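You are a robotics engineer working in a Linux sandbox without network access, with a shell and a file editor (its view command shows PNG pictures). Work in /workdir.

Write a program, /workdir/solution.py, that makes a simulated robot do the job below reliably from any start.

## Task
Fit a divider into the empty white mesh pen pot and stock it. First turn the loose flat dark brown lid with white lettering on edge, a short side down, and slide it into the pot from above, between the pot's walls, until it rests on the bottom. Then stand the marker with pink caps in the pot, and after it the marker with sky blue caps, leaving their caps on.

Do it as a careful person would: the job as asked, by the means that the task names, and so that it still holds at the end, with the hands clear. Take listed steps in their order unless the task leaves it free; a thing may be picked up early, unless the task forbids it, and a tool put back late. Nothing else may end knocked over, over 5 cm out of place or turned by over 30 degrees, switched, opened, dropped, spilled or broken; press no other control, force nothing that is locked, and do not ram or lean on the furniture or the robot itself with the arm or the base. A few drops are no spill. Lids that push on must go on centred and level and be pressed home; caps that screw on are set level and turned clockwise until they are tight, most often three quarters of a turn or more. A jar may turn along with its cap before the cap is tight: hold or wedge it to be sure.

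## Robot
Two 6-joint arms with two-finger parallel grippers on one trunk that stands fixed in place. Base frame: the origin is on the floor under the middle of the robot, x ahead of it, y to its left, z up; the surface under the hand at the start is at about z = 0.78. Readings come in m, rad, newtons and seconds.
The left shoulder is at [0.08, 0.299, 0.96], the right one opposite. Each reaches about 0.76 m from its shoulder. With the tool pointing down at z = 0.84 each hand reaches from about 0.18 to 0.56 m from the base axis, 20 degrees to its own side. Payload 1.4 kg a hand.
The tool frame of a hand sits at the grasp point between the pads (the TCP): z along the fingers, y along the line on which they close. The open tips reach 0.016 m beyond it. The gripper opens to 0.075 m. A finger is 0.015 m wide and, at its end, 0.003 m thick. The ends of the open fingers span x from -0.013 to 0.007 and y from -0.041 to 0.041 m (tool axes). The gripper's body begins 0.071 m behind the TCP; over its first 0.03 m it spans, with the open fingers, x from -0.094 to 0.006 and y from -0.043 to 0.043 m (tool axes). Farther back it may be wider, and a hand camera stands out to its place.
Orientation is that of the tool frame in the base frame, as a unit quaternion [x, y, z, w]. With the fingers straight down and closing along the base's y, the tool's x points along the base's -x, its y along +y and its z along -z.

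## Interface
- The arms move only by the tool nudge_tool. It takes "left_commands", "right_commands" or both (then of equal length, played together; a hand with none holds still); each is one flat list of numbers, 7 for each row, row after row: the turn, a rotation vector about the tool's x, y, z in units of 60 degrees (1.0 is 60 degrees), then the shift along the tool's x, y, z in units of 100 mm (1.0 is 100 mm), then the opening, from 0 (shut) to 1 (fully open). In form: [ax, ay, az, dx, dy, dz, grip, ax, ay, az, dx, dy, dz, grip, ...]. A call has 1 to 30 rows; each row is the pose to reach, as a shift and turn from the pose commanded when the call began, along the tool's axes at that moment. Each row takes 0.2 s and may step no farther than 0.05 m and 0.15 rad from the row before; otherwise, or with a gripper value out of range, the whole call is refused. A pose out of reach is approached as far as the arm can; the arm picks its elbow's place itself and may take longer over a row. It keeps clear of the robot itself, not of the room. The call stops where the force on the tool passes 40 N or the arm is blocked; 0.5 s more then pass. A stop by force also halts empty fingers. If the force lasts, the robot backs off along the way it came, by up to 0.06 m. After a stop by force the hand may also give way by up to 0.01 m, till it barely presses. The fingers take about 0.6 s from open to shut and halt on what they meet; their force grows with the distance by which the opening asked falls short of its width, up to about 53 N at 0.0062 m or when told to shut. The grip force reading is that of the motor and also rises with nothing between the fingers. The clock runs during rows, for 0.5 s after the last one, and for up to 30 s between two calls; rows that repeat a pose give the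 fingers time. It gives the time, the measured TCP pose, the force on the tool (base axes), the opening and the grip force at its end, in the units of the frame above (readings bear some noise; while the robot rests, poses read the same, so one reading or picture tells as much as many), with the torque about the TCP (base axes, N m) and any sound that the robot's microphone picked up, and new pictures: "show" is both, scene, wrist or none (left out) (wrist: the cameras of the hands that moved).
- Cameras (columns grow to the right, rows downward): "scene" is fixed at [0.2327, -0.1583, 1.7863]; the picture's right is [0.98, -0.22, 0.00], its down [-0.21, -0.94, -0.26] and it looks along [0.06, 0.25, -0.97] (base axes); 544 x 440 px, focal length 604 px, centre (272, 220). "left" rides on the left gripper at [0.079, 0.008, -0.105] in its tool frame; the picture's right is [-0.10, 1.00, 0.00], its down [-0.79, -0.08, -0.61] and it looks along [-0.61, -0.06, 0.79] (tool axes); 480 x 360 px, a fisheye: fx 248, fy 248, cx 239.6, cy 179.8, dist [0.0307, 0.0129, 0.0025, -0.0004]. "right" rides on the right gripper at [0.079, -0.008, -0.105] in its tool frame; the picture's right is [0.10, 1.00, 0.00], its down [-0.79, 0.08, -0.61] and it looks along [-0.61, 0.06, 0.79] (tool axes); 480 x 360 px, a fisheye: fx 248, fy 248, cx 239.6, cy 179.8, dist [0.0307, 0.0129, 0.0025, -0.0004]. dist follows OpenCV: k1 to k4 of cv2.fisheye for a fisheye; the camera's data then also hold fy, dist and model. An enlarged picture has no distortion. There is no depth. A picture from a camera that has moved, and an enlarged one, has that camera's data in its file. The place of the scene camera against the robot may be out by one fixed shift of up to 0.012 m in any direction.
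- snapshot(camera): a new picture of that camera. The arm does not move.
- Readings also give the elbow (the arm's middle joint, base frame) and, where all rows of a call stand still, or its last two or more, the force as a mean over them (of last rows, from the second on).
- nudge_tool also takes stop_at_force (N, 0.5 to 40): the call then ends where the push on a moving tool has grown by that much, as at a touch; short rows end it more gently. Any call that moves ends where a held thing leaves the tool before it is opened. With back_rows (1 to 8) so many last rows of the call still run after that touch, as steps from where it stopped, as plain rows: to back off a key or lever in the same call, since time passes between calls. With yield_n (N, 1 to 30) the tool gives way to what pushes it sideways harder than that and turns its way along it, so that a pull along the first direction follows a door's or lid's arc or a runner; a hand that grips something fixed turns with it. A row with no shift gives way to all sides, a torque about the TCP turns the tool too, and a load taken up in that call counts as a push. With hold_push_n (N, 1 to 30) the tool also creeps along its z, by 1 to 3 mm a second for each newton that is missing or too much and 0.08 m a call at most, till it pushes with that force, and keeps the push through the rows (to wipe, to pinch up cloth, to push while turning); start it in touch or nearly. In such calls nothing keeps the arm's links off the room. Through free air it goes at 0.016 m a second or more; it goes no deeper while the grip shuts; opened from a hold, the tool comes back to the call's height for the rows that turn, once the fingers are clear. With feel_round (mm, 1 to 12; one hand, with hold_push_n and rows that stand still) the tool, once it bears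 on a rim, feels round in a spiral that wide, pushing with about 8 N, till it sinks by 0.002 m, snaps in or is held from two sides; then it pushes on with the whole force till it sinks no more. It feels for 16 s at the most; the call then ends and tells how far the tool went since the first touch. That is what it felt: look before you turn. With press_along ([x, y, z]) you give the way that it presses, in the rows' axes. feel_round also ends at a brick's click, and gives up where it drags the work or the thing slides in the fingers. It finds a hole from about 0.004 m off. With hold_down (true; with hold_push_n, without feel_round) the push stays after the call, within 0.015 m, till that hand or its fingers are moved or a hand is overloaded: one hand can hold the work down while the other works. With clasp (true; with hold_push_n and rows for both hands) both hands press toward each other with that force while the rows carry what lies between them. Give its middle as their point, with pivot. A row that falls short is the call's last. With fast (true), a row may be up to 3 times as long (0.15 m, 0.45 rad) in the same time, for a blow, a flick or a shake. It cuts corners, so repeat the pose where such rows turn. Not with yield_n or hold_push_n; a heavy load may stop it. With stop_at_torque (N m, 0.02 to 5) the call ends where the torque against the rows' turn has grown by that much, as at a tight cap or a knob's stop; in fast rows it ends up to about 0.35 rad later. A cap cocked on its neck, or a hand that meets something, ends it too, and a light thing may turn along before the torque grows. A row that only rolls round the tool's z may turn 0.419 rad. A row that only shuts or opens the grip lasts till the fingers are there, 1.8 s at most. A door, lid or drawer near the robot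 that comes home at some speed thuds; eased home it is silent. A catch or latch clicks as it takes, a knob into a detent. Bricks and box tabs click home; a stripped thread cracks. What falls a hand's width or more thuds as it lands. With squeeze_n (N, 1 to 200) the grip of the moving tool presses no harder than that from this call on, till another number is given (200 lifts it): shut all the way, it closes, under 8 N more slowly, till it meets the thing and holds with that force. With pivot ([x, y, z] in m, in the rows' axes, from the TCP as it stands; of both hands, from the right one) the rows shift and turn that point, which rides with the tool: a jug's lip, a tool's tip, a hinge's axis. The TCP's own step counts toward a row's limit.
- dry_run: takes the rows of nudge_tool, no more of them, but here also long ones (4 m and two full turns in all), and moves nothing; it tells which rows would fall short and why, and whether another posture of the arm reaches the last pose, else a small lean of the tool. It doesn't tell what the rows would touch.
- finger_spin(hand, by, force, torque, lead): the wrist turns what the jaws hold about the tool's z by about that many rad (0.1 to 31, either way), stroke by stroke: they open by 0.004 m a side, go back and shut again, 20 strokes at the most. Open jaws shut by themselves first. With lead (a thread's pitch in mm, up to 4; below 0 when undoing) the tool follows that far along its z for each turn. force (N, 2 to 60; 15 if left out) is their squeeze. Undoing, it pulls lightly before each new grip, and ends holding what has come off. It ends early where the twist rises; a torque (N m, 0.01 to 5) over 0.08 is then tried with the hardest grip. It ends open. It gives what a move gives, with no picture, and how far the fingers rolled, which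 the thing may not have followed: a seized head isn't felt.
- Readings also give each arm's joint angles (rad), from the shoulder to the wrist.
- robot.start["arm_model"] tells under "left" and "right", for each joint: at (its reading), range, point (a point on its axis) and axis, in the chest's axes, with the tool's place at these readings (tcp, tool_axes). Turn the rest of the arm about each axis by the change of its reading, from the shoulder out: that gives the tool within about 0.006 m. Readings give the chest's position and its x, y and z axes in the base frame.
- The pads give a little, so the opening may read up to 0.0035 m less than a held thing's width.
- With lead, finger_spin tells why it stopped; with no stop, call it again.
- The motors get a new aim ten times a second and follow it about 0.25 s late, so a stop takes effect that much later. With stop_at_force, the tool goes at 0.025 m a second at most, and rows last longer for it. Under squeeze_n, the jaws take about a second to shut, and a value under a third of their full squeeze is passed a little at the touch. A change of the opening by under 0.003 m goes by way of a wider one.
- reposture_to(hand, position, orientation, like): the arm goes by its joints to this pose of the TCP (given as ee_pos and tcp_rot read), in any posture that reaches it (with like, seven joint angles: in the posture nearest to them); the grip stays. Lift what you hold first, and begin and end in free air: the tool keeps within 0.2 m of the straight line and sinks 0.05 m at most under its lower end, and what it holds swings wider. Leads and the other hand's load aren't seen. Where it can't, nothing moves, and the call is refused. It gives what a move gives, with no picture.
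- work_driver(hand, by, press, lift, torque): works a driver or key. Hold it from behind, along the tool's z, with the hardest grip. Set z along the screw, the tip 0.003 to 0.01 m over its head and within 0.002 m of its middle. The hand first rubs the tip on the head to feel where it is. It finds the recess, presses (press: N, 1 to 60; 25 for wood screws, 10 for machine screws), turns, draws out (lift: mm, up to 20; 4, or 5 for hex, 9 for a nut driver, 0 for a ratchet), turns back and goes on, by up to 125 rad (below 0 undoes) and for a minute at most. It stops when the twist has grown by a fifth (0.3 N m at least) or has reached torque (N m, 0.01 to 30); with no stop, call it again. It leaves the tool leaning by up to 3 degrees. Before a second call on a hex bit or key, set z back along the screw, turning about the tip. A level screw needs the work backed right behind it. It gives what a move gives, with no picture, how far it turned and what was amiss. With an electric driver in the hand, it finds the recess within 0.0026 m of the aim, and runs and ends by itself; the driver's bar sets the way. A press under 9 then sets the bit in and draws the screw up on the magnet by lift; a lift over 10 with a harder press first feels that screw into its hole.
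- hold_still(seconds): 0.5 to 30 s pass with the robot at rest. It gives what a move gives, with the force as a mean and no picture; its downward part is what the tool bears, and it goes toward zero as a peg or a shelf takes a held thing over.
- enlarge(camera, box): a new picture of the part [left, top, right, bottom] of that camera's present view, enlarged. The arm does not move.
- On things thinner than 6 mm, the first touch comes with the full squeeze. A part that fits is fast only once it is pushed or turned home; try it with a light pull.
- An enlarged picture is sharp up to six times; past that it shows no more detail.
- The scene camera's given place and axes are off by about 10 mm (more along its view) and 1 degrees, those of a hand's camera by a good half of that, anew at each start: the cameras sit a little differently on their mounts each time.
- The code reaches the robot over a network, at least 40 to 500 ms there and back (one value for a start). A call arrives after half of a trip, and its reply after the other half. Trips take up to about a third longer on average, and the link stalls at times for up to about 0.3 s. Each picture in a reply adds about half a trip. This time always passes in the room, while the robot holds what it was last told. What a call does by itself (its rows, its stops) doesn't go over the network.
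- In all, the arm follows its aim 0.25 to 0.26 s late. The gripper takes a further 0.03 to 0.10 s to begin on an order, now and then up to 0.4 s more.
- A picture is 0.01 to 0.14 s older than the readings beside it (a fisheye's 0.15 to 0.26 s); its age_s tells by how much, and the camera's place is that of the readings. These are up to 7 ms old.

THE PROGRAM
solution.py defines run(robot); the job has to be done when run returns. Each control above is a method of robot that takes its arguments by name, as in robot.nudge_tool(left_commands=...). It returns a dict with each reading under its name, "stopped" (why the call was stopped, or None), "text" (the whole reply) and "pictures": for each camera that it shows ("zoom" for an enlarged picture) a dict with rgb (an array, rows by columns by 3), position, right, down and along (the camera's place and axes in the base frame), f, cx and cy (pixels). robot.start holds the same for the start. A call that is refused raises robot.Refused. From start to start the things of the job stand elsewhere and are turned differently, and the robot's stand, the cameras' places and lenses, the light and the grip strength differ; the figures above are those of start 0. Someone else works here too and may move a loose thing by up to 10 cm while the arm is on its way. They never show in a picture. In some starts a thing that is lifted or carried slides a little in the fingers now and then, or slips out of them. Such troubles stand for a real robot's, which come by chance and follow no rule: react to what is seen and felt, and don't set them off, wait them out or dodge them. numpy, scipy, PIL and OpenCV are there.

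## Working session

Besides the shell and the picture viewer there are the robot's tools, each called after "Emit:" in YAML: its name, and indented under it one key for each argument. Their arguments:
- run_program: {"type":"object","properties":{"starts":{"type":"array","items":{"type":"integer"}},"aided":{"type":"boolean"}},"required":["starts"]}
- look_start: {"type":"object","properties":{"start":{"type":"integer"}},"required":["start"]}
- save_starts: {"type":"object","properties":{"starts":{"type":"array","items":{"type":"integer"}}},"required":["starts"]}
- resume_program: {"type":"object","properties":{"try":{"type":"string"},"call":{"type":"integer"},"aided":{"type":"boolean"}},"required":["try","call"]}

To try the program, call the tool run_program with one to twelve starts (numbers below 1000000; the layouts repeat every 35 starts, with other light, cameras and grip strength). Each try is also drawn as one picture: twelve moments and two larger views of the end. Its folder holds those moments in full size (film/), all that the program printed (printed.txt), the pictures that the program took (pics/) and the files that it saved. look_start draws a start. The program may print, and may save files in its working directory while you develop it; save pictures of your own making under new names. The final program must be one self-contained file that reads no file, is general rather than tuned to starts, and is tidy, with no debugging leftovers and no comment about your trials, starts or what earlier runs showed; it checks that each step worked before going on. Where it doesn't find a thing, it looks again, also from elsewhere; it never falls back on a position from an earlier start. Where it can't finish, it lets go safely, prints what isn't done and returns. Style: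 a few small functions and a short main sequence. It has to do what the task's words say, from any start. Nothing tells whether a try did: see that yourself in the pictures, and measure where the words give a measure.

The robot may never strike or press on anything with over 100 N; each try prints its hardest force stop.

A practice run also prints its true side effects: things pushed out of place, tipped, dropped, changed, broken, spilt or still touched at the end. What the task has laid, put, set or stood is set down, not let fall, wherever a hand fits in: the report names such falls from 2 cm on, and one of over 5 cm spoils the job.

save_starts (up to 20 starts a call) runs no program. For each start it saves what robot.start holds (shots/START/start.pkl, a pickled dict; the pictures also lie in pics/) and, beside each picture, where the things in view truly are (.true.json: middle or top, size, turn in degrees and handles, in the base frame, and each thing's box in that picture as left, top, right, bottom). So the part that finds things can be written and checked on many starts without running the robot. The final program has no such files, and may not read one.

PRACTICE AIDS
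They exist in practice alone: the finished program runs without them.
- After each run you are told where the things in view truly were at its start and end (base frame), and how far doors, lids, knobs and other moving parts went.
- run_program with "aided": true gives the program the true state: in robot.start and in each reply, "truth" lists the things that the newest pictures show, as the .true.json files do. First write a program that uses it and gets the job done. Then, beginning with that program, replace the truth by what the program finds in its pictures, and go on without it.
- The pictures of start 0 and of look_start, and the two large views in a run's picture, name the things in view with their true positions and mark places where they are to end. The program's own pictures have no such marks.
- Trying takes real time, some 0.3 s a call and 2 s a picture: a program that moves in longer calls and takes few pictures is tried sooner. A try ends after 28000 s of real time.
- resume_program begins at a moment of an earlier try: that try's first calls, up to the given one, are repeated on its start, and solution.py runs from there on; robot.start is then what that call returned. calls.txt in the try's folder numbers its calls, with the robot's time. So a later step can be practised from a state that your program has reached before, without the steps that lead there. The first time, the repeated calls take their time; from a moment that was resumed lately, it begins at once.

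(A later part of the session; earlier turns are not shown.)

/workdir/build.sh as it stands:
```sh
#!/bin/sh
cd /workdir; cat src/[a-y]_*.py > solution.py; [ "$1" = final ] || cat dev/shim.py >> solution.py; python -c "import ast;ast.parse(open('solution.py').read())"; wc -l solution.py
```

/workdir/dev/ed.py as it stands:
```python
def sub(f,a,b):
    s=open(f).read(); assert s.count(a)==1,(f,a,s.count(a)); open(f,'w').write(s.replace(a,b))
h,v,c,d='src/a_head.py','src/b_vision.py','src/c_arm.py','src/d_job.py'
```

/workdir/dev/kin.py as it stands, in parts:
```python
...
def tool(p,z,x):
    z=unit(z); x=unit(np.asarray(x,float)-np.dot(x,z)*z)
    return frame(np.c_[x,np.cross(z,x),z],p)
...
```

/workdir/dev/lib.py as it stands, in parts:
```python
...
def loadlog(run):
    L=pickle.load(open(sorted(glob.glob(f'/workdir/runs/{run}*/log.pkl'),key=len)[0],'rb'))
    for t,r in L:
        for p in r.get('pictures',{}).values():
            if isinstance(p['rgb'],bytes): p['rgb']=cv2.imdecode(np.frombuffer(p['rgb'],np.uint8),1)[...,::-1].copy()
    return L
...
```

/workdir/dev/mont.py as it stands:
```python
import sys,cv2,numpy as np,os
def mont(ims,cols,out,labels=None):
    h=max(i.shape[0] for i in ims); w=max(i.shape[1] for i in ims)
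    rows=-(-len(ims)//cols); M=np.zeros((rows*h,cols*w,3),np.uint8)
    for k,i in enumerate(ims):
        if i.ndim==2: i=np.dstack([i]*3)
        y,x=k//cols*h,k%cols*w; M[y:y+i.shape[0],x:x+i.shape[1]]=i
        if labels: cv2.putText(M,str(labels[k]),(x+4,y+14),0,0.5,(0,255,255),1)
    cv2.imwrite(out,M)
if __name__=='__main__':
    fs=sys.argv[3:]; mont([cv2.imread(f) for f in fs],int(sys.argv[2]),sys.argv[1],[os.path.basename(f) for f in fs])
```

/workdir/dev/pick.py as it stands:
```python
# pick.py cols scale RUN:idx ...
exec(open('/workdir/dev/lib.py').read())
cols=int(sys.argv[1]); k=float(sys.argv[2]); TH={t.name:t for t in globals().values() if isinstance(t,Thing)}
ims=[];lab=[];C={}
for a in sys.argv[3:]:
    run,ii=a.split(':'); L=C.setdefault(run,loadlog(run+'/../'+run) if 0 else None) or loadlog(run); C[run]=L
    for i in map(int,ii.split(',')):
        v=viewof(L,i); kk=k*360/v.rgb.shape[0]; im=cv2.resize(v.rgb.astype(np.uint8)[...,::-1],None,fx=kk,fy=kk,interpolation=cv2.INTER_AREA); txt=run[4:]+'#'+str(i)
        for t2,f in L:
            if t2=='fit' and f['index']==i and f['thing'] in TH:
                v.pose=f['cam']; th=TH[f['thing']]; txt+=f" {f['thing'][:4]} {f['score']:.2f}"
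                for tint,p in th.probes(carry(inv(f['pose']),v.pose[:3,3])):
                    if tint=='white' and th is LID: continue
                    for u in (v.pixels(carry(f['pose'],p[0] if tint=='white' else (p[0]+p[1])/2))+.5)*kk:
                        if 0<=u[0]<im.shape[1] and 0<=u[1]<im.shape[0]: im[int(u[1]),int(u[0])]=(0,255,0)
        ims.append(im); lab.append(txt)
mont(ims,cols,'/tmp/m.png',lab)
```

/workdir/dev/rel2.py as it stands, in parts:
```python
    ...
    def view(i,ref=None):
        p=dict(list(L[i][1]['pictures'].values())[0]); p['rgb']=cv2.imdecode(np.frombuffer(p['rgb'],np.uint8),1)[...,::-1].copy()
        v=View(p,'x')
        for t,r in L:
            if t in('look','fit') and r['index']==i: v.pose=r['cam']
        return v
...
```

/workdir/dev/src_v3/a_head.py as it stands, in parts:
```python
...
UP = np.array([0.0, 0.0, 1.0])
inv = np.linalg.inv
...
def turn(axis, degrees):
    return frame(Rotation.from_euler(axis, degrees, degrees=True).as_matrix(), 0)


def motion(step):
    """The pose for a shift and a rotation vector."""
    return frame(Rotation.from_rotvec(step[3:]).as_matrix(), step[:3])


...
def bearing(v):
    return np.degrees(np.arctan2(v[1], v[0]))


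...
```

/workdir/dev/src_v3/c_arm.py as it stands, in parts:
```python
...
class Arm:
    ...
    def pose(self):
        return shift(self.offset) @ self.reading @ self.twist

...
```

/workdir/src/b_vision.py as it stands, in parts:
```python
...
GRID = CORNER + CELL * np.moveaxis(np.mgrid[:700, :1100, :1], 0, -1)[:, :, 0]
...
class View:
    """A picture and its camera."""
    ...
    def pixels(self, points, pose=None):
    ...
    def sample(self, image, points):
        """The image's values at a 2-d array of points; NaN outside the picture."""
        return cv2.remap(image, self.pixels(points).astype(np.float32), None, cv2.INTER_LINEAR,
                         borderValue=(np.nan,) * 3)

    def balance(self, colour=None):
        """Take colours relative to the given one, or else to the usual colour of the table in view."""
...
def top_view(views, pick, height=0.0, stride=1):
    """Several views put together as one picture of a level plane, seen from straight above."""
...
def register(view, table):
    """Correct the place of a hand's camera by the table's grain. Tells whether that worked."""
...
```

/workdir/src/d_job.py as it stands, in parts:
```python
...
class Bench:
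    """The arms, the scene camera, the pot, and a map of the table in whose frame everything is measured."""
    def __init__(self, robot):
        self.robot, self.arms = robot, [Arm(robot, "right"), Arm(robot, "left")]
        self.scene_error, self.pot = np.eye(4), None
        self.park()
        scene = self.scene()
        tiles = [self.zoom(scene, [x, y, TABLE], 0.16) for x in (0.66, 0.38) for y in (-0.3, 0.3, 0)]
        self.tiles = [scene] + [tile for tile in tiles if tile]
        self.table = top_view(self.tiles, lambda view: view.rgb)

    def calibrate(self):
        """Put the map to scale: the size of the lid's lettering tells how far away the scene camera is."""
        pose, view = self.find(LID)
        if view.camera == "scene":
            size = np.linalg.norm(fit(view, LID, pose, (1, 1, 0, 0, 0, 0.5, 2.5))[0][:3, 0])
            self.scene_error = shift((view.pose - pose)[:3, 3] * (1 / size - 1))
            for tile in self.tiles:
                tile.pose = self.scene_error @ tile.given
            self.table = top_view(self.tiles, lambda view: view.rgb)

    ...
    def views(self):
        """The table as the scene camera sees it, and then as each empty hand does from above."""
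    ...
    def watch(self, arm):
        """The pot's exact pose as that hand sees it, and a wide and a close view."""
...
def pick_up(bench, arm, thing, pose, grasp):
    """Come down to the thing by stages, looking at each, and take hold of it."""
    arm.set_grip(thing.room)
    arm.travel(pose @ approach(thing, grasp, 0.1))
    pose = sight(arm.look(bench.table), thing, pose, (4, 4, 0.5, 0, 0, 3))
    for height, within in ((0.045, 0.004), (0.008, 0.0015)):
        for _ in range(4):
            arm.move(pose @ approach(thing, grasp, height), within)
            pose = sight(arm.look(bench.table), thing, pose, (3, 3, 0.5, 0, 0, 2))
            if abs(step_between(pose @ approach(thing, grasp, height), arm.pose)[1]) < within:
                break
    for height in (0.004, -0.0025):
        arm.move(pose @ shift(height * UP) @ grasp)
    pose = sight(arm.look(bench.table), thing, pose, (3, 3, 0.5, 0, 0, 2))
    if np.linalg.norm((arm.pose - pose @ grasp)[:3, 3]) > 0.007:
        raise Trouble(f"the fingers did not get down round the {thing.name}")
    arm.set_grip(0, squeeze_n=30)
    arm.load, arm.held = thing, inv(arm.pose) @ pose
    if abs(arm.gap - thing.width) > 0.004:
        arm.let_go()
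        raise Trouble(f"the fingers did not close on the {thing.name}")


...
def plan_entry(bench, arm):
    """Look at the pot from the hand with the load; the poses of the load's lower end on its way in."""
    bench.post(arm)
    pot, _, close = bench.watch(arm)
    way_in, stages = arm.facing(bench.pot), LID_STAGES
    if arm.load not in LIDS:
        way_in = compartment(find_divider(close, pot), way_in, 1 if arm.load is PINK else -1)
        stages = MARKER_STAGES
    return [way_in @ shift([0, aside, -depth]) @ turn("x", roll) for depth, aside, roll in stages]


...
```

```bash
cd /workdir && sed -n '222,251p;302,324p' runs/022_start25/dbg.txt | sed 's/ \+/ /g' | grep -v LAG | cut -c1-125; I=$(sed -n '305,324p' runs/022_start25/dbg.txt | grep -o "#[0-9]*" | tr -d '#' | uniq | tr '\n' ',' | sed 's/,$//'); echo $I; python dev/pick.py 3 1.0 022_start25:$I
```

```text
 fit pink marker #466 0.34/0.49 moved [-1. 0. 0.2 -0. 0.6 -0. ] at [502.5 -74.1 972. ]
 move left t=706.1 calls 1 left [-0. -0.1 1.8] [-0.2 -0. 0.1] F [3.6, -4.1, 1.9]
 move left t=707.5 calls 1 left [-0.2 -0.4 0.8] [-0.1 -0.1 -0.1] F [-0.3, -0.1, 0.7]
 look #476 call 253 left False corr [0. 0. 0.] [-0. -0. -0.] tcp [492.7 -66.9 987.7] gap 0.0131
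 TRUE pink marker [0.471, -0.065, 0.955] yaw -134.0 tilt 6 [0.896, 1.015]
 move left t=711.5 calls 1 left [-1.1 0.6 0.8] [0.1 0.2 0.2] F [-0.2, -1.4, 1.6]
 look #480 call 255 left True corr [-5.6 -3.1 -7.4] [ 1.2 -0.3 -0.1] tcp [485.4 -67.7 965.6] gap 0.0131
 TRUE pink marker [0.47, -0.063, 0.94] yaw -134.0 tilt 6 [0.881, 1.0]
 move left t=713.8 calls 1 left [-0.9 0.6 -1.6] [ 0.2 0.4 -0.1] F [-1.1, 0.7, 1.8]
 look #484 call 257 left True corr [ 0.2 -0.6 1. ] [ 0.1 0.2 -0.1] tcp [490.6 -63.8 956.9] gap 0.0131
 TRUE pink marker [0.474, -0.058, 0.931] yaw -133.0 tilt 7 [0.872, 0.991]
 move left t=716.5 calls 1 left [ 0. -0.6 -0.8] [ 0.1 0.3 -0.2] F [0.1, -0.2, 2.3]
 look #488 call 259 left True corr [0.9 0.4 0.1] [0.2 0.2 0.1] tcp [491.5 -62.7 942. ] gap 0.0131
 TRUE pink marker [0.475, -0.057, 0.916] yaw -133.0 tilt 7 [0.857, 0.976]
 move left t=718.9 calls 1 left [ 1. -0.3 -0.1] [-0. -0.4 0. ] F [0.3, -0.7, 1.2]
 move left t=720.1 calls 1 left [ 0.4 -0.6 2. ] [-0.1 -0.3 0. ] F [-0.6, -0.9, 2.0]
 move left t=722.7 calls 1 left [-0.6 1.1 -5.1] [0. 0.4 0. ] F [-0.2, 0.2, -2.7]
 move left t=725.3 calls 1 left [ 1.5 -0.5 2.5] [ 0. -0.7 0. ] F [3.1, -2.9, -0.4]
== stands_in_pot pink marker call 264
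 fit pot #509 0.51/0.51 moved [-0.7 -0. 0. 0. 0. 0. ] at [479.3 -76. 878. ]
 look #514 call 274 right True corr [-0.8 -4. -2.8] [ 0.9 2. -1.1] tcp [ 369.5 -140.7 1007.4] gap 0.0752
 TRUE brown ink pad lid [0.452, -0.066, 0.831] yaw -153.0 tilt 87 [0.784, 0.879]
 TRUE pink marker [0.474, -0.083, 0.873] yaw -131.0 tilt 25 [0.816, 0.93]
 fit pot #516 0.29/0.29 moved [ 0.6 -0.2 0. 0. 0. 0. ] at [479.8 -76.2 878. ]
 -> True
== put_in call 340
 look #641 call 344 left True corr [ 2.6 4.2 -5.9] [1.9 4. 2.5] tcp [ 304.7 -80.5 1007.5] gap 0.0134
 TRUE sky blue marker [0.276, -0.067, 0.977] yaw -135.0 tilt 31 [0.923, 1.031]
 fit pot #643 0.52/0.52 moved [ 3.6 -0.4 0. 0. 0. 0. ] at [482.8 -76.4 878. ]
 divider #643 0.71 [ -5.9 -3. 0. 0. 0. -62.5]
 look #651 call 349 left False corr [-0. 0. 0.] [-0. 0. -0.] tcp [ 455.2 -95.9 1068.9] gap 0.0134
 TRUE sky blue marker [0.434, -0.096, 1.035] yaw -134.0 tilt 6 [0.975, 1.094]
 look #653 call 350 right True corr [ -7.9 -14.4 4.6] [-1. -2. 0.9] tcp [ 349.3 -237.2 1016.6] gap 0.0752
 fit pot #655 0.33/0.33 moved [ 0.7 -0.1 0. 0. 0. 0. ] at [480. -76.2 878. ]
 fit blue marker #651 0.17/0.51 moved [ 0. -0.3 0. 0. 0. 0.3] at [ 462.6 -101.1 1028.6]
 fit blue marker #653 0.32/0.43 moved [-12.8 0. 0.2 -0. -0.7 -0. ] at [ 461.7 -99.8 1015.9]
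 move left t=976.1 calls 1 left [-0.1 -0.5 -0.6] [ 0.1 -0.1 0.2] F [-0.4, 0.4, -0.3]
 look #661 call 353 left False corr [0. 0. 0.] [0. 0. 0.] tcp [ 455. -94.1 1027.4] gap 0.0134
 TRUE sky blue marker [0.434, -0.093, 0.993] yaw -134.0 tilt 6 [0.934, 1.053]
 look #663 call 354 right True corr [-0.2 0.2 0.1] [-0. 0. -0.] tcp [ 349.2 -237. 1016.7] gap 0.0752
 fit pot #665 0.30/0.30 moved [ 0.7 -0.2 0. 0. 0. 0. ] at [479.9 -76.2 878. ]
 fit blue marker #661 0.16/0.50 moved [ 0. -0. 0. 0. -0. -0.1] at [461.4 -97.3 974.4]
 fit blue marker #663 0.40/0.43 moved [ 0.8 0. 0.2 -0. 0.2 0. ] at [461.3 -97.3 975.1]
 move left t=983.7 calls 1 left [ 1.5 -1.1 3.3] [ 0.3 -0.8 -0.3] F [0.8, -1.8, 0.5]
 move left t=985.1 calls 1 left [ 5.3 -7.8 18.7] [ 0.2 -3.6 -0.4] F [2.3, -2.1, 3.8]
== TROUBLE in put_in the left hand was held up on its way
643,651,653,655,651,653,661,663,665,661,663
```

View /tmp/m.png

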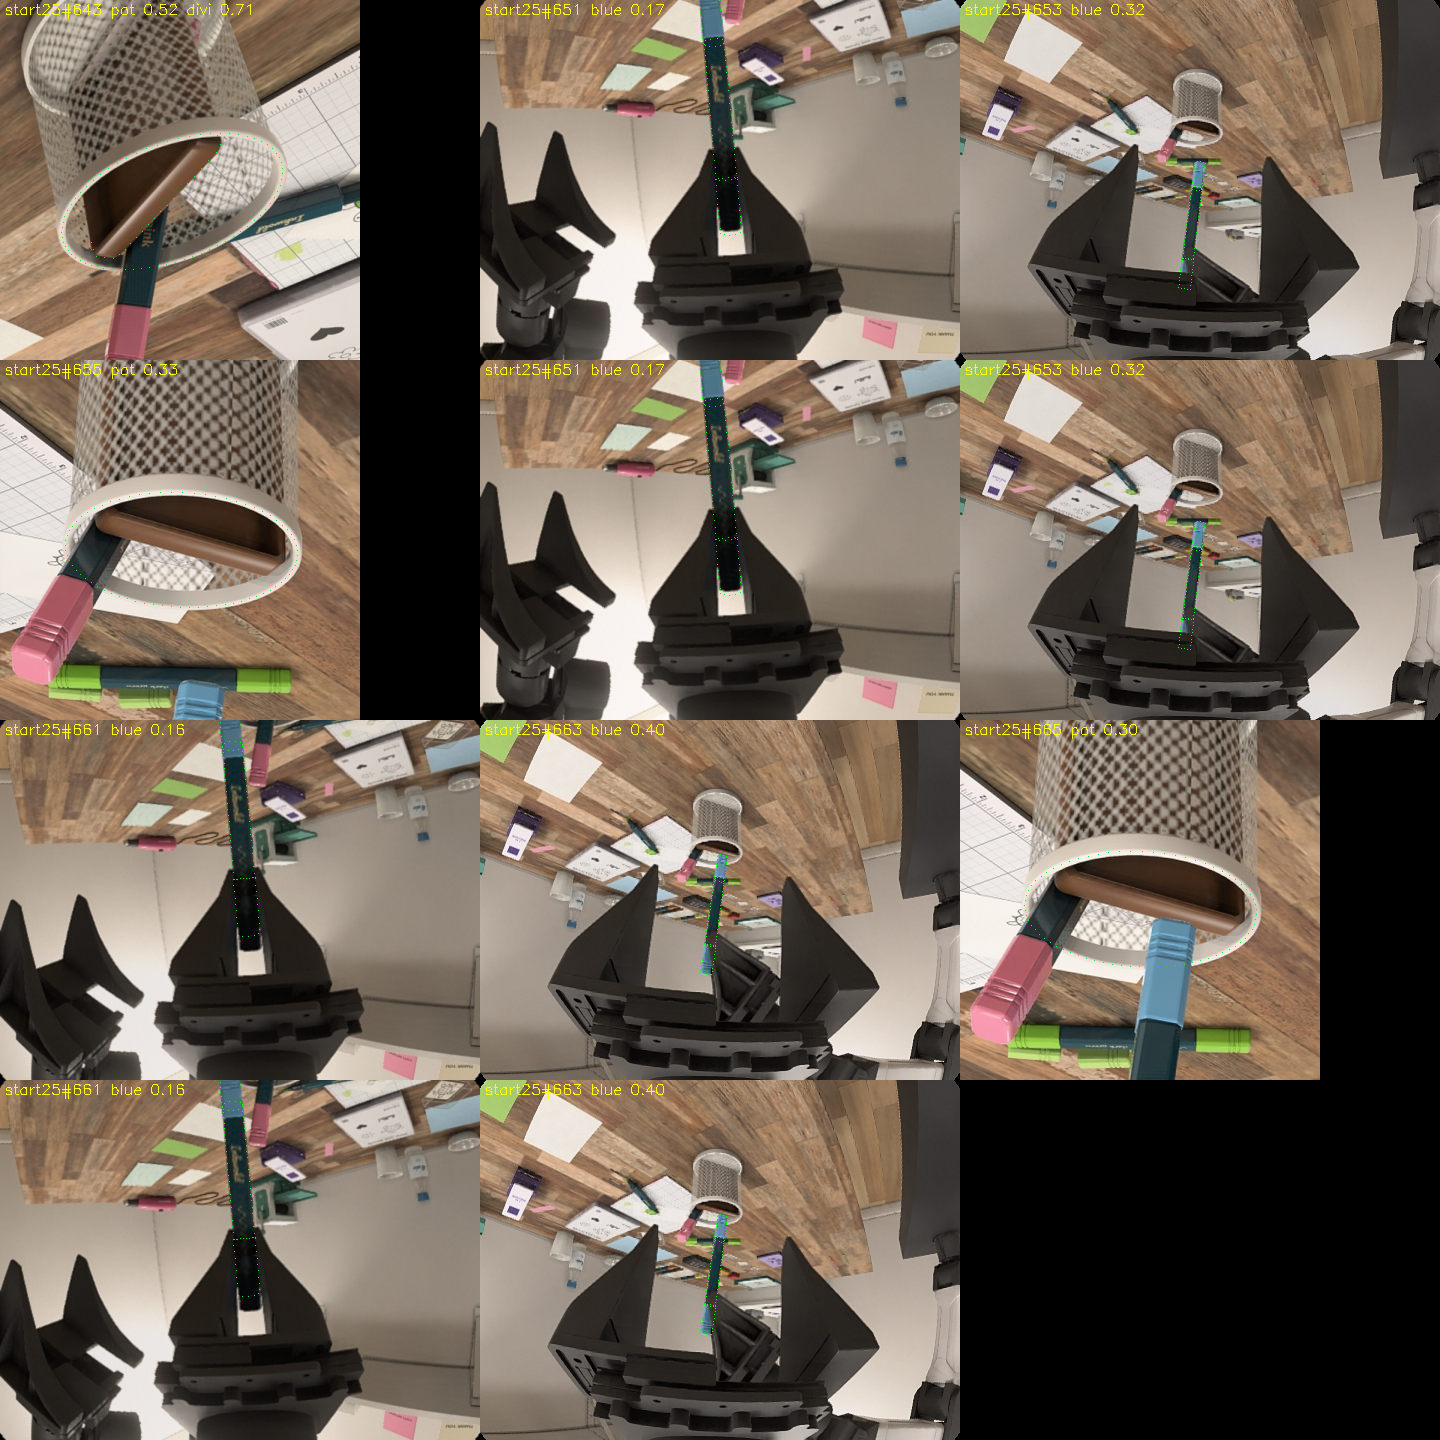

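```bash
cd /workdir && cat > dev/relm.py <<'E'
exec(open('/workdir/dev/lib.py').read())
res=[]
for run in sorted(sum([glob.glob(f'runs/{a}*_start*') for a in sys.argv[1:]],[])):
    try: L=pickle.load(open(f'{run}/log.pkl','rb'))
    except Exception: continue
    sp=None; looks=[]; rows=[]
    for i,(t,r) in enumerate(L):
        if t=='look': looks.append(r)
        if t=='fit' and r['thing']=='pot' and (r['cam'][2,3]>1.5 or not looks): sp=r
        if t=='fit' and 'marker' in r['thing'] and len(looks)>2 and looks[-2]['load']==r['thing'] and looks[-1]['index']==r['index'] and 0.93<r['pose'][2,3]<0.995:
            tr={x['name']:x for x in L[r['index']][1]['truth'] if 'centre' in x}; nm={'pink marker':'pink marker','blue marker':'sky blue marker'}[r['thing']]
            if 'pen pot' not in tr or nm not in tr: continue
            # the truth's centre lies 15.5 mm off the middle: compare across the marker only
            F=turn('z',bearing(np.array([.08,.299*(1 if looks[-2]['hand']=='left' else -1),0])-sp['pose'][:3,3]))[:3,:3]
            e=(r['pose'][:3,3]-sp['pose'][:3,3])*[1,1,0]+r['pose'][2,3]*UP-(np.array(tr[nm]['centre'])-np.array(tr['pen pot']['centre'])*[1,1,0])
            ax=r['pose'][:3,0]; e=e-ax*(e@ax)
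            rows.append((nm[:4],looks[-2]['placed'],(e@F*1000)[:2])); res.append(rows[-1][2])
    print(run[5:],'False looks',sum(not l['placed'] for l in looks),'of',len(looks),' '.join(f"{n[0]}{'' if p else '!'}{e}" for n,p,e in rows[:5]))
res=np.array(res); print('mean',res.mean(0),'std',res.std(0),'max',abs(res).max(0))
E
python dev/relm.py 013 014 020 022
```

```text
013_start13 False looks 0 of 57 p[-0.2 -0.7] s[0.2 0.7] s[ 0.4 -0.1]
013_start14 False looks 0 of 137 p[-0.8 -1.6] p[-1.  -2.1] p[-1.5 -1.5] s[-2.  -0.9] s[-1.2 -0.5]
013_start15 False looks 0 of 54 p[-1.4 -1.2] s[0.3 1. ]
013_start16 False looks 0 of 66 p[-1.4 -0.5] s[-1.4 -0.6] s[-1. -0.] s[-1.2  0.1]
013_start17 False looks 0 of 48 p[ 0.1 -1.8] s[ 1.5 -0.1]
013_start8 False looks 0 of 50 p[-0.3 -0.1] s[0.1 0.4]
014_start14 False looks 0 of 42 p[ 0.3 -1.6] s[ 0.1 -1.7]
014_start16 False looks 0 of 53 p[-1.4 -0.4] s[-0.9  0.5] s[-1.2 -0.4]
014_start18 False looks 0 of 46 p[0.1 1.1] p[-0.1  1.2] s[0.3 1.5] s[0.6 0.8]
014_start19 False looks 0 of 42 p[0.1 0.6] s[1.1 0.8]
014_start20 False looks 0 of 44 p[-0.6 -0.5] s[ 0.6 -0.4]
014_start21 False looks 0 of 44 p[-1.  -1.1] s[-1.8 -1.1] s[-1.7 -0.8]
020_start22 False looks 0 of 60 p[ 0.1 -0.5] s[ 0.4 -1. ]
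020_start23 False looks 1 of 73 p[0.4 0.1] p[-0.1  0.4] p[ 0.2 -0.8] s[0.4 0.6]
020_start24 False looks 1 of 78 p[-0.7 -1.2] p[-0.5 -0.8]
022_start25 False looks 27 of 122 p![-0.5 -8.7] s![ 0.5 -7.8] s![-0.1 -7.3] s![-0.5 -8.8] s![-0.1 -6.3]
022_start26 False looks 0 of 79 p[-1.4 -0.8] p[-1.1 -1.4] s[-1.  -1.6] s[-1.3 -1.2]
022_start28 False looks 7 of 70 p![ 0.3 -6.3] s![ 0.  -1.9]
mean [-0.5 -1.8] std [0.8 2.9] max [2.  8.9]
```

```bash
cd /workdir && cat > dev/replay.py <<'E'
exec(open('/workdir/dev/lib.py').read())
class Fake:
    Refused=KeyError
    def __init__(s,L): s.L=L; s.start=L[0][1]; s.i=0
    def __getattr__(s,name):
        def call(**k):
            s.i+=1
            while s.L[s.i][0]!=name: s.i+=1
            return s.L[s.i][1]
        return call
def bench_of(L):
    b=Bench(Fake(L)); b.calibrate(); return b
def handview(L,b,i):
    lk=[r for t,r in L if t=='look' and r['index']==i][0]
    v=View(L[i][1]['pictures'][lk['hand']],lk['hand']).balance(); v.pose=lk['cam'].copy(); return v,lk
def img(t): return np.clip(np.nan_to_num(t)*[125,105,85],0,255).astype(np.uint8)[::-1,::-1,::-1].copy()
E
python - <<'E'
exec(open('/workdir/dev/replay.py').read())
L=loadlog('022_start25'); b=bench_of(L)
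v0,_=handview(L,b,641); v1,_=handview(L,b,661)
mont([cv2.resize(img(x),None,fx=.6,fy=.6,interpolation=cv2.INTER_AREA) for x in (b.table,v0.sample(v0.rgb,GRID),v1.sample(v1.rgb,GRID))],2,'/tmp/m.png',['map','post','upright'])
E
```

```text
(no output)
```

View /tmp/m.png

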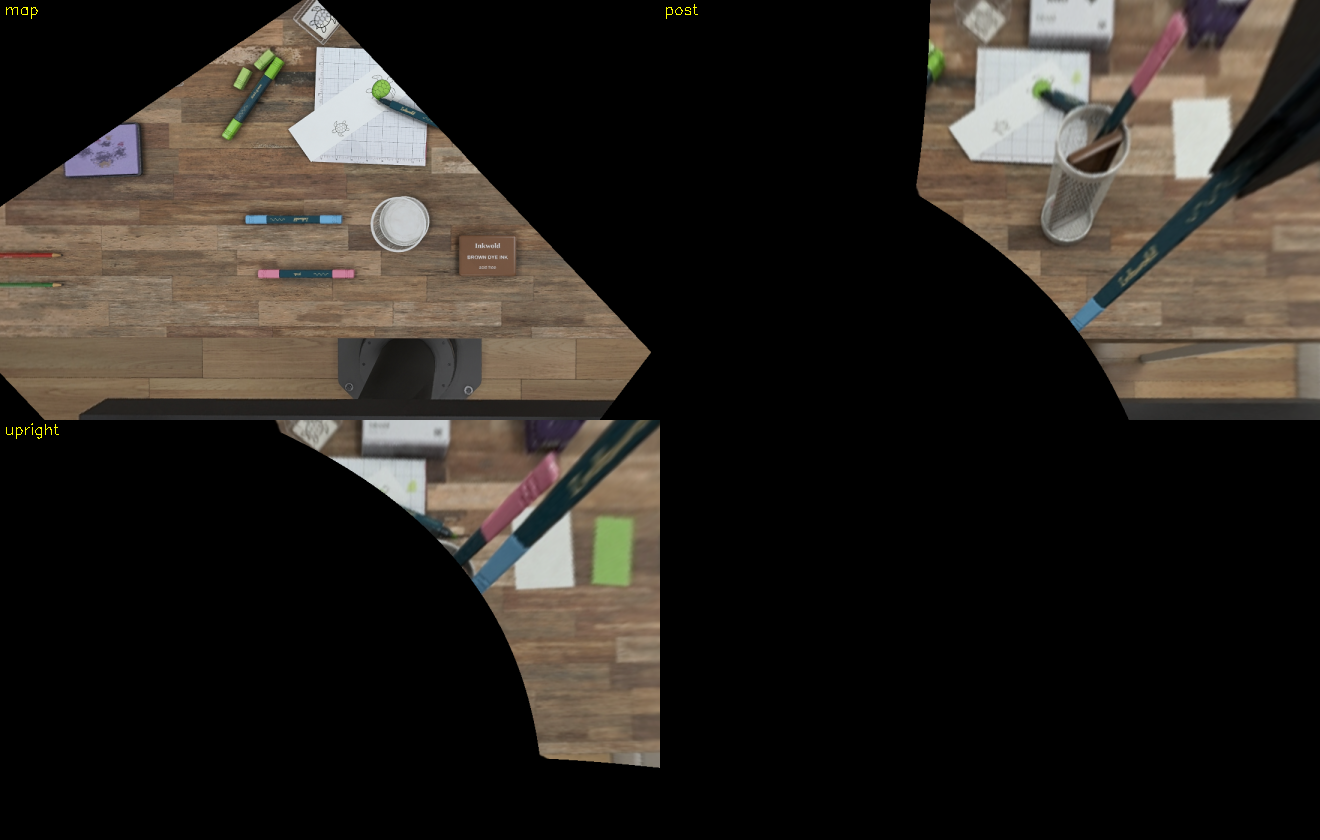

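```bash
cd /workdir && cat > dev/fill.py <<'E'
exec(open('/workdir/dev/replay.py').read())
for run in sys.argv[1:]:
    L=loadlog(run); b=bench_of(L); looks=[(i,r) for i,(t,r) in enumerate(L) if t=='look']; table=None; n=0
    for k,(i,lk) in enumerate(looks):
        if not lk['load']: continue
        v,_=handview(L,b,lk['index'])
        if L[i+1][0]=='enlarge': table=top_view([v]+b.tiles,lambda v:v.rgb); sp=[r for t,r in L[:i] if t=='fit' and r['thing']=='pot' and r['cam'][2,3]>1.5][-1]; continue
        if table is None or lk['true'][2,3]<0.97 or np.linalg.norm((lk['true']-sp['pose'])[:2,3])>0.05: continue
        n+=1
        if n>10: break
        before=v.pose.copy(); cam=inv(lk['true'])@before
        if lk['placed']: v.pose=v.pose@motion(np.array([.005,-.005,.004,.02,-.01,.01]))
        ok=register(v,table); tool=v.pose@inv(cam)
        tr={x['name']:x for x in L[lk['index']][1]['truth'] if 'centre' in x}; nm={'pink marker':'pink marker','blue marker':'sky blue marker','lid':'brown ink pad lid'}[lk['load']]
        pot=[x for t,r in L[:i] for x in r.get('truth',[]) if x['name']=='pen pot' and 'centre' in x][-1]
        F=turn('z',bearing(np.array([.08,.299*(1 if lk['hand']=='left' else -1),0])-sp['pose'][:3,3]))[:3,:3]
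        def err(tool):
            p=tool@lk['held']; e=p[:3,3]-sp['pose'][:3,3]*[1,1,0]-(np.array(tr[nm]['centre'])-np.array(pot['centre'])*[1,1,0]); return ((e-p[:3,0]*(e@p[:3,0]))@F*1000)[1].round(1)
        if nm in tr: print(run,lk['index'],lk['load'][:4],round(lk['true'][2,3],3),lk['placed'],'->',ok,'moved',(tool-lk['true'])[:3,3]*1000,'across err',err(lk['true']),'->',err(tool))
E
python dev/fill.py 022_start25 022_start28 014_start18
```

```text
022_start25 234 lid 1.005 True -> True moved [-0.2 -0.4 -0.4] across err -0.5 -> -0.4
022_start25 247 lid 0.982 True -> True moved [-0.6 -0.6  0. ] across err -0.8 -> -0.6
022_start25 452 pink 1.07 False -> True moved [-2.8 -6.  -9.1] across err -9.0 -> -1.8
022_start25 464 pink 1.024 False -> True moved [-3.3 -5.8 -8.8] across err -9.6 -> -2.3
022_start25 476 pink 0.988 False -> True moved [-4.1 -4.4 -7.6] across err -8.1 -> -1.2
022_start25 651 blue 1.069 False -> True moved [-2.9 -6.1 -8.4] across err -8.8 -> -1.8
022_start25 661 blue 1.027 False -> True moved [-3.6 -5.1 -7.5] across err -7.9 -> -1.1
022_start25 755 blue 1.074 False -> True moved [-2.9 -6.3 -9.2] across err -8.3 -> -1.1
022_start25 765 blue 1.029 False -> True moved [-3.2 -5.  -7.6] across err -7.2 -> -0.8
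022_start25 801 blue 1.083 False -> True moved [-3.4 -8.  -7.6] across err -10.1 -> -1.3
022_start28 225 lid 1.014 True -> True moved [ 0.2  0.  -0.1] across err 0.9 -> 1.0
022_start28 234 lid 0.987 True -> True moved [-0.3 -0.4  0.2] across err -0.5 -> -0.4
022_start28 420 pink 1.074 False -> True moved [-2.8 -3.7 -5.2] across err -5.6 -> -0.4
022_start28 432 pink 1.021 False -> True moved [-2.  -3.7 -5. ] across err -6.5 -> -1.6
022_start28 444 pink 0.978 True -> True moved [ 2.3 -1.7  2. ] across err -1.2 -> -1.3
022_start28 448 pink 0.97 True -> True moved [ 1.3 -0.3  1.2] across err -0.6 -> -1.2
022_start28 612 blue 1.071 False -> True moved [-0.8 -3.1 -5. ] across err -0.0 -> 3.5
022_start28 624 blue 1.018 False -> True moved [ 0.2 -0.8 -4.7] across err -2.0 -> -0.9
022_start28 636 blue 0.976 True -> True moved [ 2.4 -1.7  2.2] across err -1.4 -> -1.6
014_start18 67 lid 1.009 True -> True moved [ 0.1 -0.1 -0.1] across err 0.6 -> 0.7
014_start18 76 lid 0.984 True -> True moved [0.1 0.1 0.1] across err -1.0 -> -1.1
014_start18 183 pink 1.061 True -> True moved [ 0.1  0.1 -0.1] across err 1.3 -> 1.2
014_start18 195 pink 1.01 True -> True moved [ 0. -0.  0.] across err 1.2 -> 1.2
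014_start18 205 pink 1.019 True -> True moved [-0.1  0.   0. ] across err 0.6 -> 0.7
014_start18 217 pink 0.974 True -> True moved [ 0.  0. -0.] across err 1.6 -> 1.6
014_start18 312 blue 1.06 True -> True moved [-0. -0. -0.] across err -1.7 -> -1.7
014_start18 326 blue 1.011 True -> True moved [-0. -0. -0.] across err 0.7 -> 0.7
014_start18 336 blue 1.013 True -> True moved [ 0.  0. -0.] across err 1.5 -> 1.4
014_start18 348 blue 0.974 True -> True moved [-0.  0.  0.] across err 1.4 -> 1.4
```

```bash
cd /workdir && python - <<'E'
exec(open('dev/ed.py').read())
sub(d,'''        self.tiles = [scene] + [tile for tile in tiles if tile]
        self.table = top_view(self.tiles, lambda view: view.rgb)
''','''        self.tiles = [scene] + [tile for tile in tiles if tile]
        self.draw_map()

    def draw_map(self, *views):
        """Make the map from the scene camera's pictures and, where they end, from these views."""
        self.table = top_view([*views, *self.tiles], lambda view: view.rgb)
''')
sub(d,'''                tile.pose = self.scene_error @ tile.given
            self.table = top_view(self.tiles, lambda view: view.rgb)''','''                tile.pose = self.scene_error @ tile.given
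            self.draw_map()''')
sub(d,'''    pot, _, close = bench.watch(arm)
    way_in''','''    pot, wide, close = bench.watch(arm)
    bench.draw_map(wide)  # over the pot, the hand only sees the far part of the table
    way_in''')
s=open(d).read().replace("(4, 4, 0.5, 0, 0, 3)","(4, 4, 0, 0, 0, 3)").replace("(3, 3, 0.5, 0, 0, 2)","(3, 3, 0, 0, 0, 2)"); open(d,'w').write(s)
E
./build.sh; ls shots | tr '\n' ' '; ls shots/3 shots/3/pics; python -c "
import json,glob; print(str(json.load(open(glob.glob('shots/3/pics/*scene*.true.json')[0])))[:900])"
```

```text
893 solution.py
0 1 10 11 12 13 14 15 16 17 18 19 2 20 21 22 23 24 25 26 27 28 29 3 30 31 32 33 34 35 36 37 38 39 4 5 6 7 8 9 shots/3:
pics
start.pkl

shots/3/pics:
000_left.json
000_left.png
000_left.true.json
000_right.json
000_right.png
000_right.true.json
000_scene.json
000_scene.png
000_scene.true.json
{'time_s': 0.0, 'things': [{'name': 'brown ink pad lid', 'centre': [0.45, -0.15, 0.786], 'size': [0.094, 0.068, 0.012], 'yaw': -90.0, 'tilt': 0, 'foot_top_z': [0.78, 0.791], 'box': [309, 211, 365, 263]}, {'name': 'pen pot', 'top': [0.487, 0.001, 0.784], 'size': [0.055, 0.055], 'yaw': -75.0}, {'name': 'pink marker', 'centre': [0.42, 0.165, 0.787], 'size': [0.013, 0.013, 0.118], 'yaw': 0.0, 'tilt': 90, 'foot_top_z': [0.78, 0.793], 'box': [192, 156, 228, 183]}, {'name': 'sky blue marker', 'centre': [0.51, 0.185, 0.787], 'size': [0.013, 0.013, 0.118], 'yaw': 0.0, 'tilt': 90, 'foot_top_z': [0.78, 0.793], 'box': [209, 118, 245, 145]}, {'name': 'pink fine tip cap', 'centre': [0.42, 0.088, 0.787], 'size': [0.014, 0.013, 0.035], 'yaw': 180.0, 'tilt': 90, 'foot_top_z': [0.78, 0.793], 'box': [225, 177, 242, 192]}, {'name': 'pink brush tip cap', 'centre': [0.42, 0.212, 0.787], 'size': [0.014, 0.013,
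```

Emit:
save_starts:
  starts: [60,63,95,98,130,133,165,168,200,203,44,47,50,53,56,66,69,72,75,78]

```text
shots/60: start.pkl, pics/000_scene.true.json, pics/000_right.true.json, pics/000_left.true.json
shots/63: start.pkl, pics/000_scene.true.json, pics/000_right.true.json, pics/000_left.true.json
shots/95: start.pkl, pics/000_scene.true.json, pics/000_right.true.json, pics/000_left.true.json
shots/98: start.pkl, pics/000_scene.true.json, pics/000_right.true.json, pics/000_left.true.json
shots/130: start.pkl, pics/000_scene.true.json, pics/000_right.true.json, pics/000_left.true.json
shots/133: start.pkl, pics/000_scene.true.json, pics/000_right.true.json, pics/000_left.true.json
shots/165: start.pkl, pics/000_scene.true.json, pics/000_right.true.json, pics/000_left.true.json
shots/168: start.pkl, pics/000_scene.true.json, pics/000_right.true.json, pics/000_left.true.json
shots/200: start.pkl, pics/000_scene.true.json, pics/000_right.true.json, pics/000_left.true.json
shots/203: start.pkl, pics/000_scene.true.json, pics/000_right.true.json, pics/000_left.true.json
shots/44: start.pkl, pics/000_scene.true.json, pics/000_right.true.json, pics/000_left.true.json
shots/47: start.pkl, pics/000_scene.true.json, pics/000_right.true.json, pics/000_left.true.json
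shots/50: start.pkl, pics/000_scene.true.json, pics/000_right.true.json, pics/000_left.true.json
shots/53: start.pkl, pics/000_scene.true.json, pics/000_right.true.json, pics/000_left.true.json
shots/56: start.pkl, pics/000_scene.true.json, pics/000_right.true.json, pics/000_left.true.json
shots/66: start.pkl, pics/000_scene.true.json, pics/000_right.true.json, pics/000_left.true.json
shots/69: start.pkl, pics/000_scene.true.json, pics/000_right.true.json, pics/000_left.true.json
shots/72: start.pkl, pics/000_scene.true.json, pics/000_right.true.json, pics/000_left.true.json
shots/75: start.pkl, pics/000_scene.true.json, pics/000_right.true.json, pics/000_left.true.json
shots/78: start.pkl, pics/000_scene.true.json, pics/000_right.true.json, pics/000_left.true.json
```

```bash
cd /workdir && python - <<'E'
exec(open('/workdir/dev/lib.py').read())
import os
rows=[]
for s in sorted(map(int,os.listdir('shots'))):
    st=pickle.load(open(f'shots/{s}/start.pkl','rb')); v=View(st['pictures']['scene'],'scene')
    T={}
    for f in glob.glob(f'shots/{s}/pics/*.true.json'):
        for t in json.load(open(f))['things']:
            if 'centre' in t: T[t['name']]=np.array(t['centre'])
    lid=T.get('brown ink pad lid')
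    if lid is None: print(s,'no lid'); continue
    pts={'lid':lid,'pot':lid+[.04,.15,.09],'blue':lid+[.06,.32,0],'pink':lid+[-.03,.3,0]}
    m={k:(lambda u:min(u[0],u[1],v.rgb.shape[1]-u[0],v.rgb.shape[0]-u[1]))(v.pixels(p)) for k,p in pts.items()}
    cov=np.isfinite(v.sample(v.rgb,GRID[150:550:10,100:900:10])[...,0]).mean()
    rows.append((min(m.values()),s,round(cov,2),{k:int(x) for k,x in m.items()},v.pose[:3,3].round(2).tolist(),round(v.f)))
for r in sorted(rows)[:12]: print(r[1:])
print(len(rows), sorted(r[2] for r in rows)[:10])
E
```

```text
(12, np.float64(0.67), {'lid': 154, 'pot': 178, 'blue': 57, 'pink': 113}, [0.86, 0.34, 1.31], 570)
(16, np.float64(0.76), {'lid': 162, 'pot': 136, 'blue': 58, 'pink': 116}, [0.56, 0.14, 1.63], 528)
(165, np.float64(0.72), {'lid': 149, 'pot': 140, 'blue': 59, 'pink': 118}, [0.56, 0.12, 1.62], 538)
(23, np.float64(0.81), {'lid': 188, 'pot': 134, 'blue': 64, 'pink': 123}, [0.56, 0.05, 1.73], 590)
(72, np.float64(0.68), {'lid': 164, 'pot': 123, 'blue': 67, 'pink': 134}, [0.54, -0.0, 1.64], 604)
(44, np.float64(0.92), {'lid': 187, 'pot': 153, 'blue': 73, 'pink': 101}, [0.4, 0.16, 2.1], 604)
(60, np.float64(0.85), {'lid': 75, 'pot': 174, 'blue': 184, 'pink': 183}, [0.42, -0.23, 1.64], 536)
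(200, np.float64(0.85), {'lid': 75, 'pot': 169, 'blue': 191, 'pink': 187}, [0.43, -0.22, 1.64], 529)
(33, np.float64(0.8), {'lid': 76, 'pot': 126, 'blue': 177, 'pink': 209}, [0.51, -0.12, 1.65], 530)
(37, np.float64(0.81), {'lid': 77, 'pot': 130, 'blue': 181, 'pink': 217}, [0.46, -0.09, 1.67], 543)
(8, np.float64(0.98), {'lid': 204, 'pot': 130, 'blue': 77, 'pink': 103}, [0.23, -0.15, 1.78], 428)
(25, np.float64(0.82), {'lid': 78, 'pot': 138, 'blue': 184, 'pink': 218}, [0.51, -0.15, 1.64], 523)
60 [np.float64(0.56), np.float64(0.59), np.float64(0.67), np.float64(0.68), np.float64(0.72), np.float64(0.72), np.float64(0.72), np.float64(0.76), np.float64(0.76), np.float64(0.77)]
```

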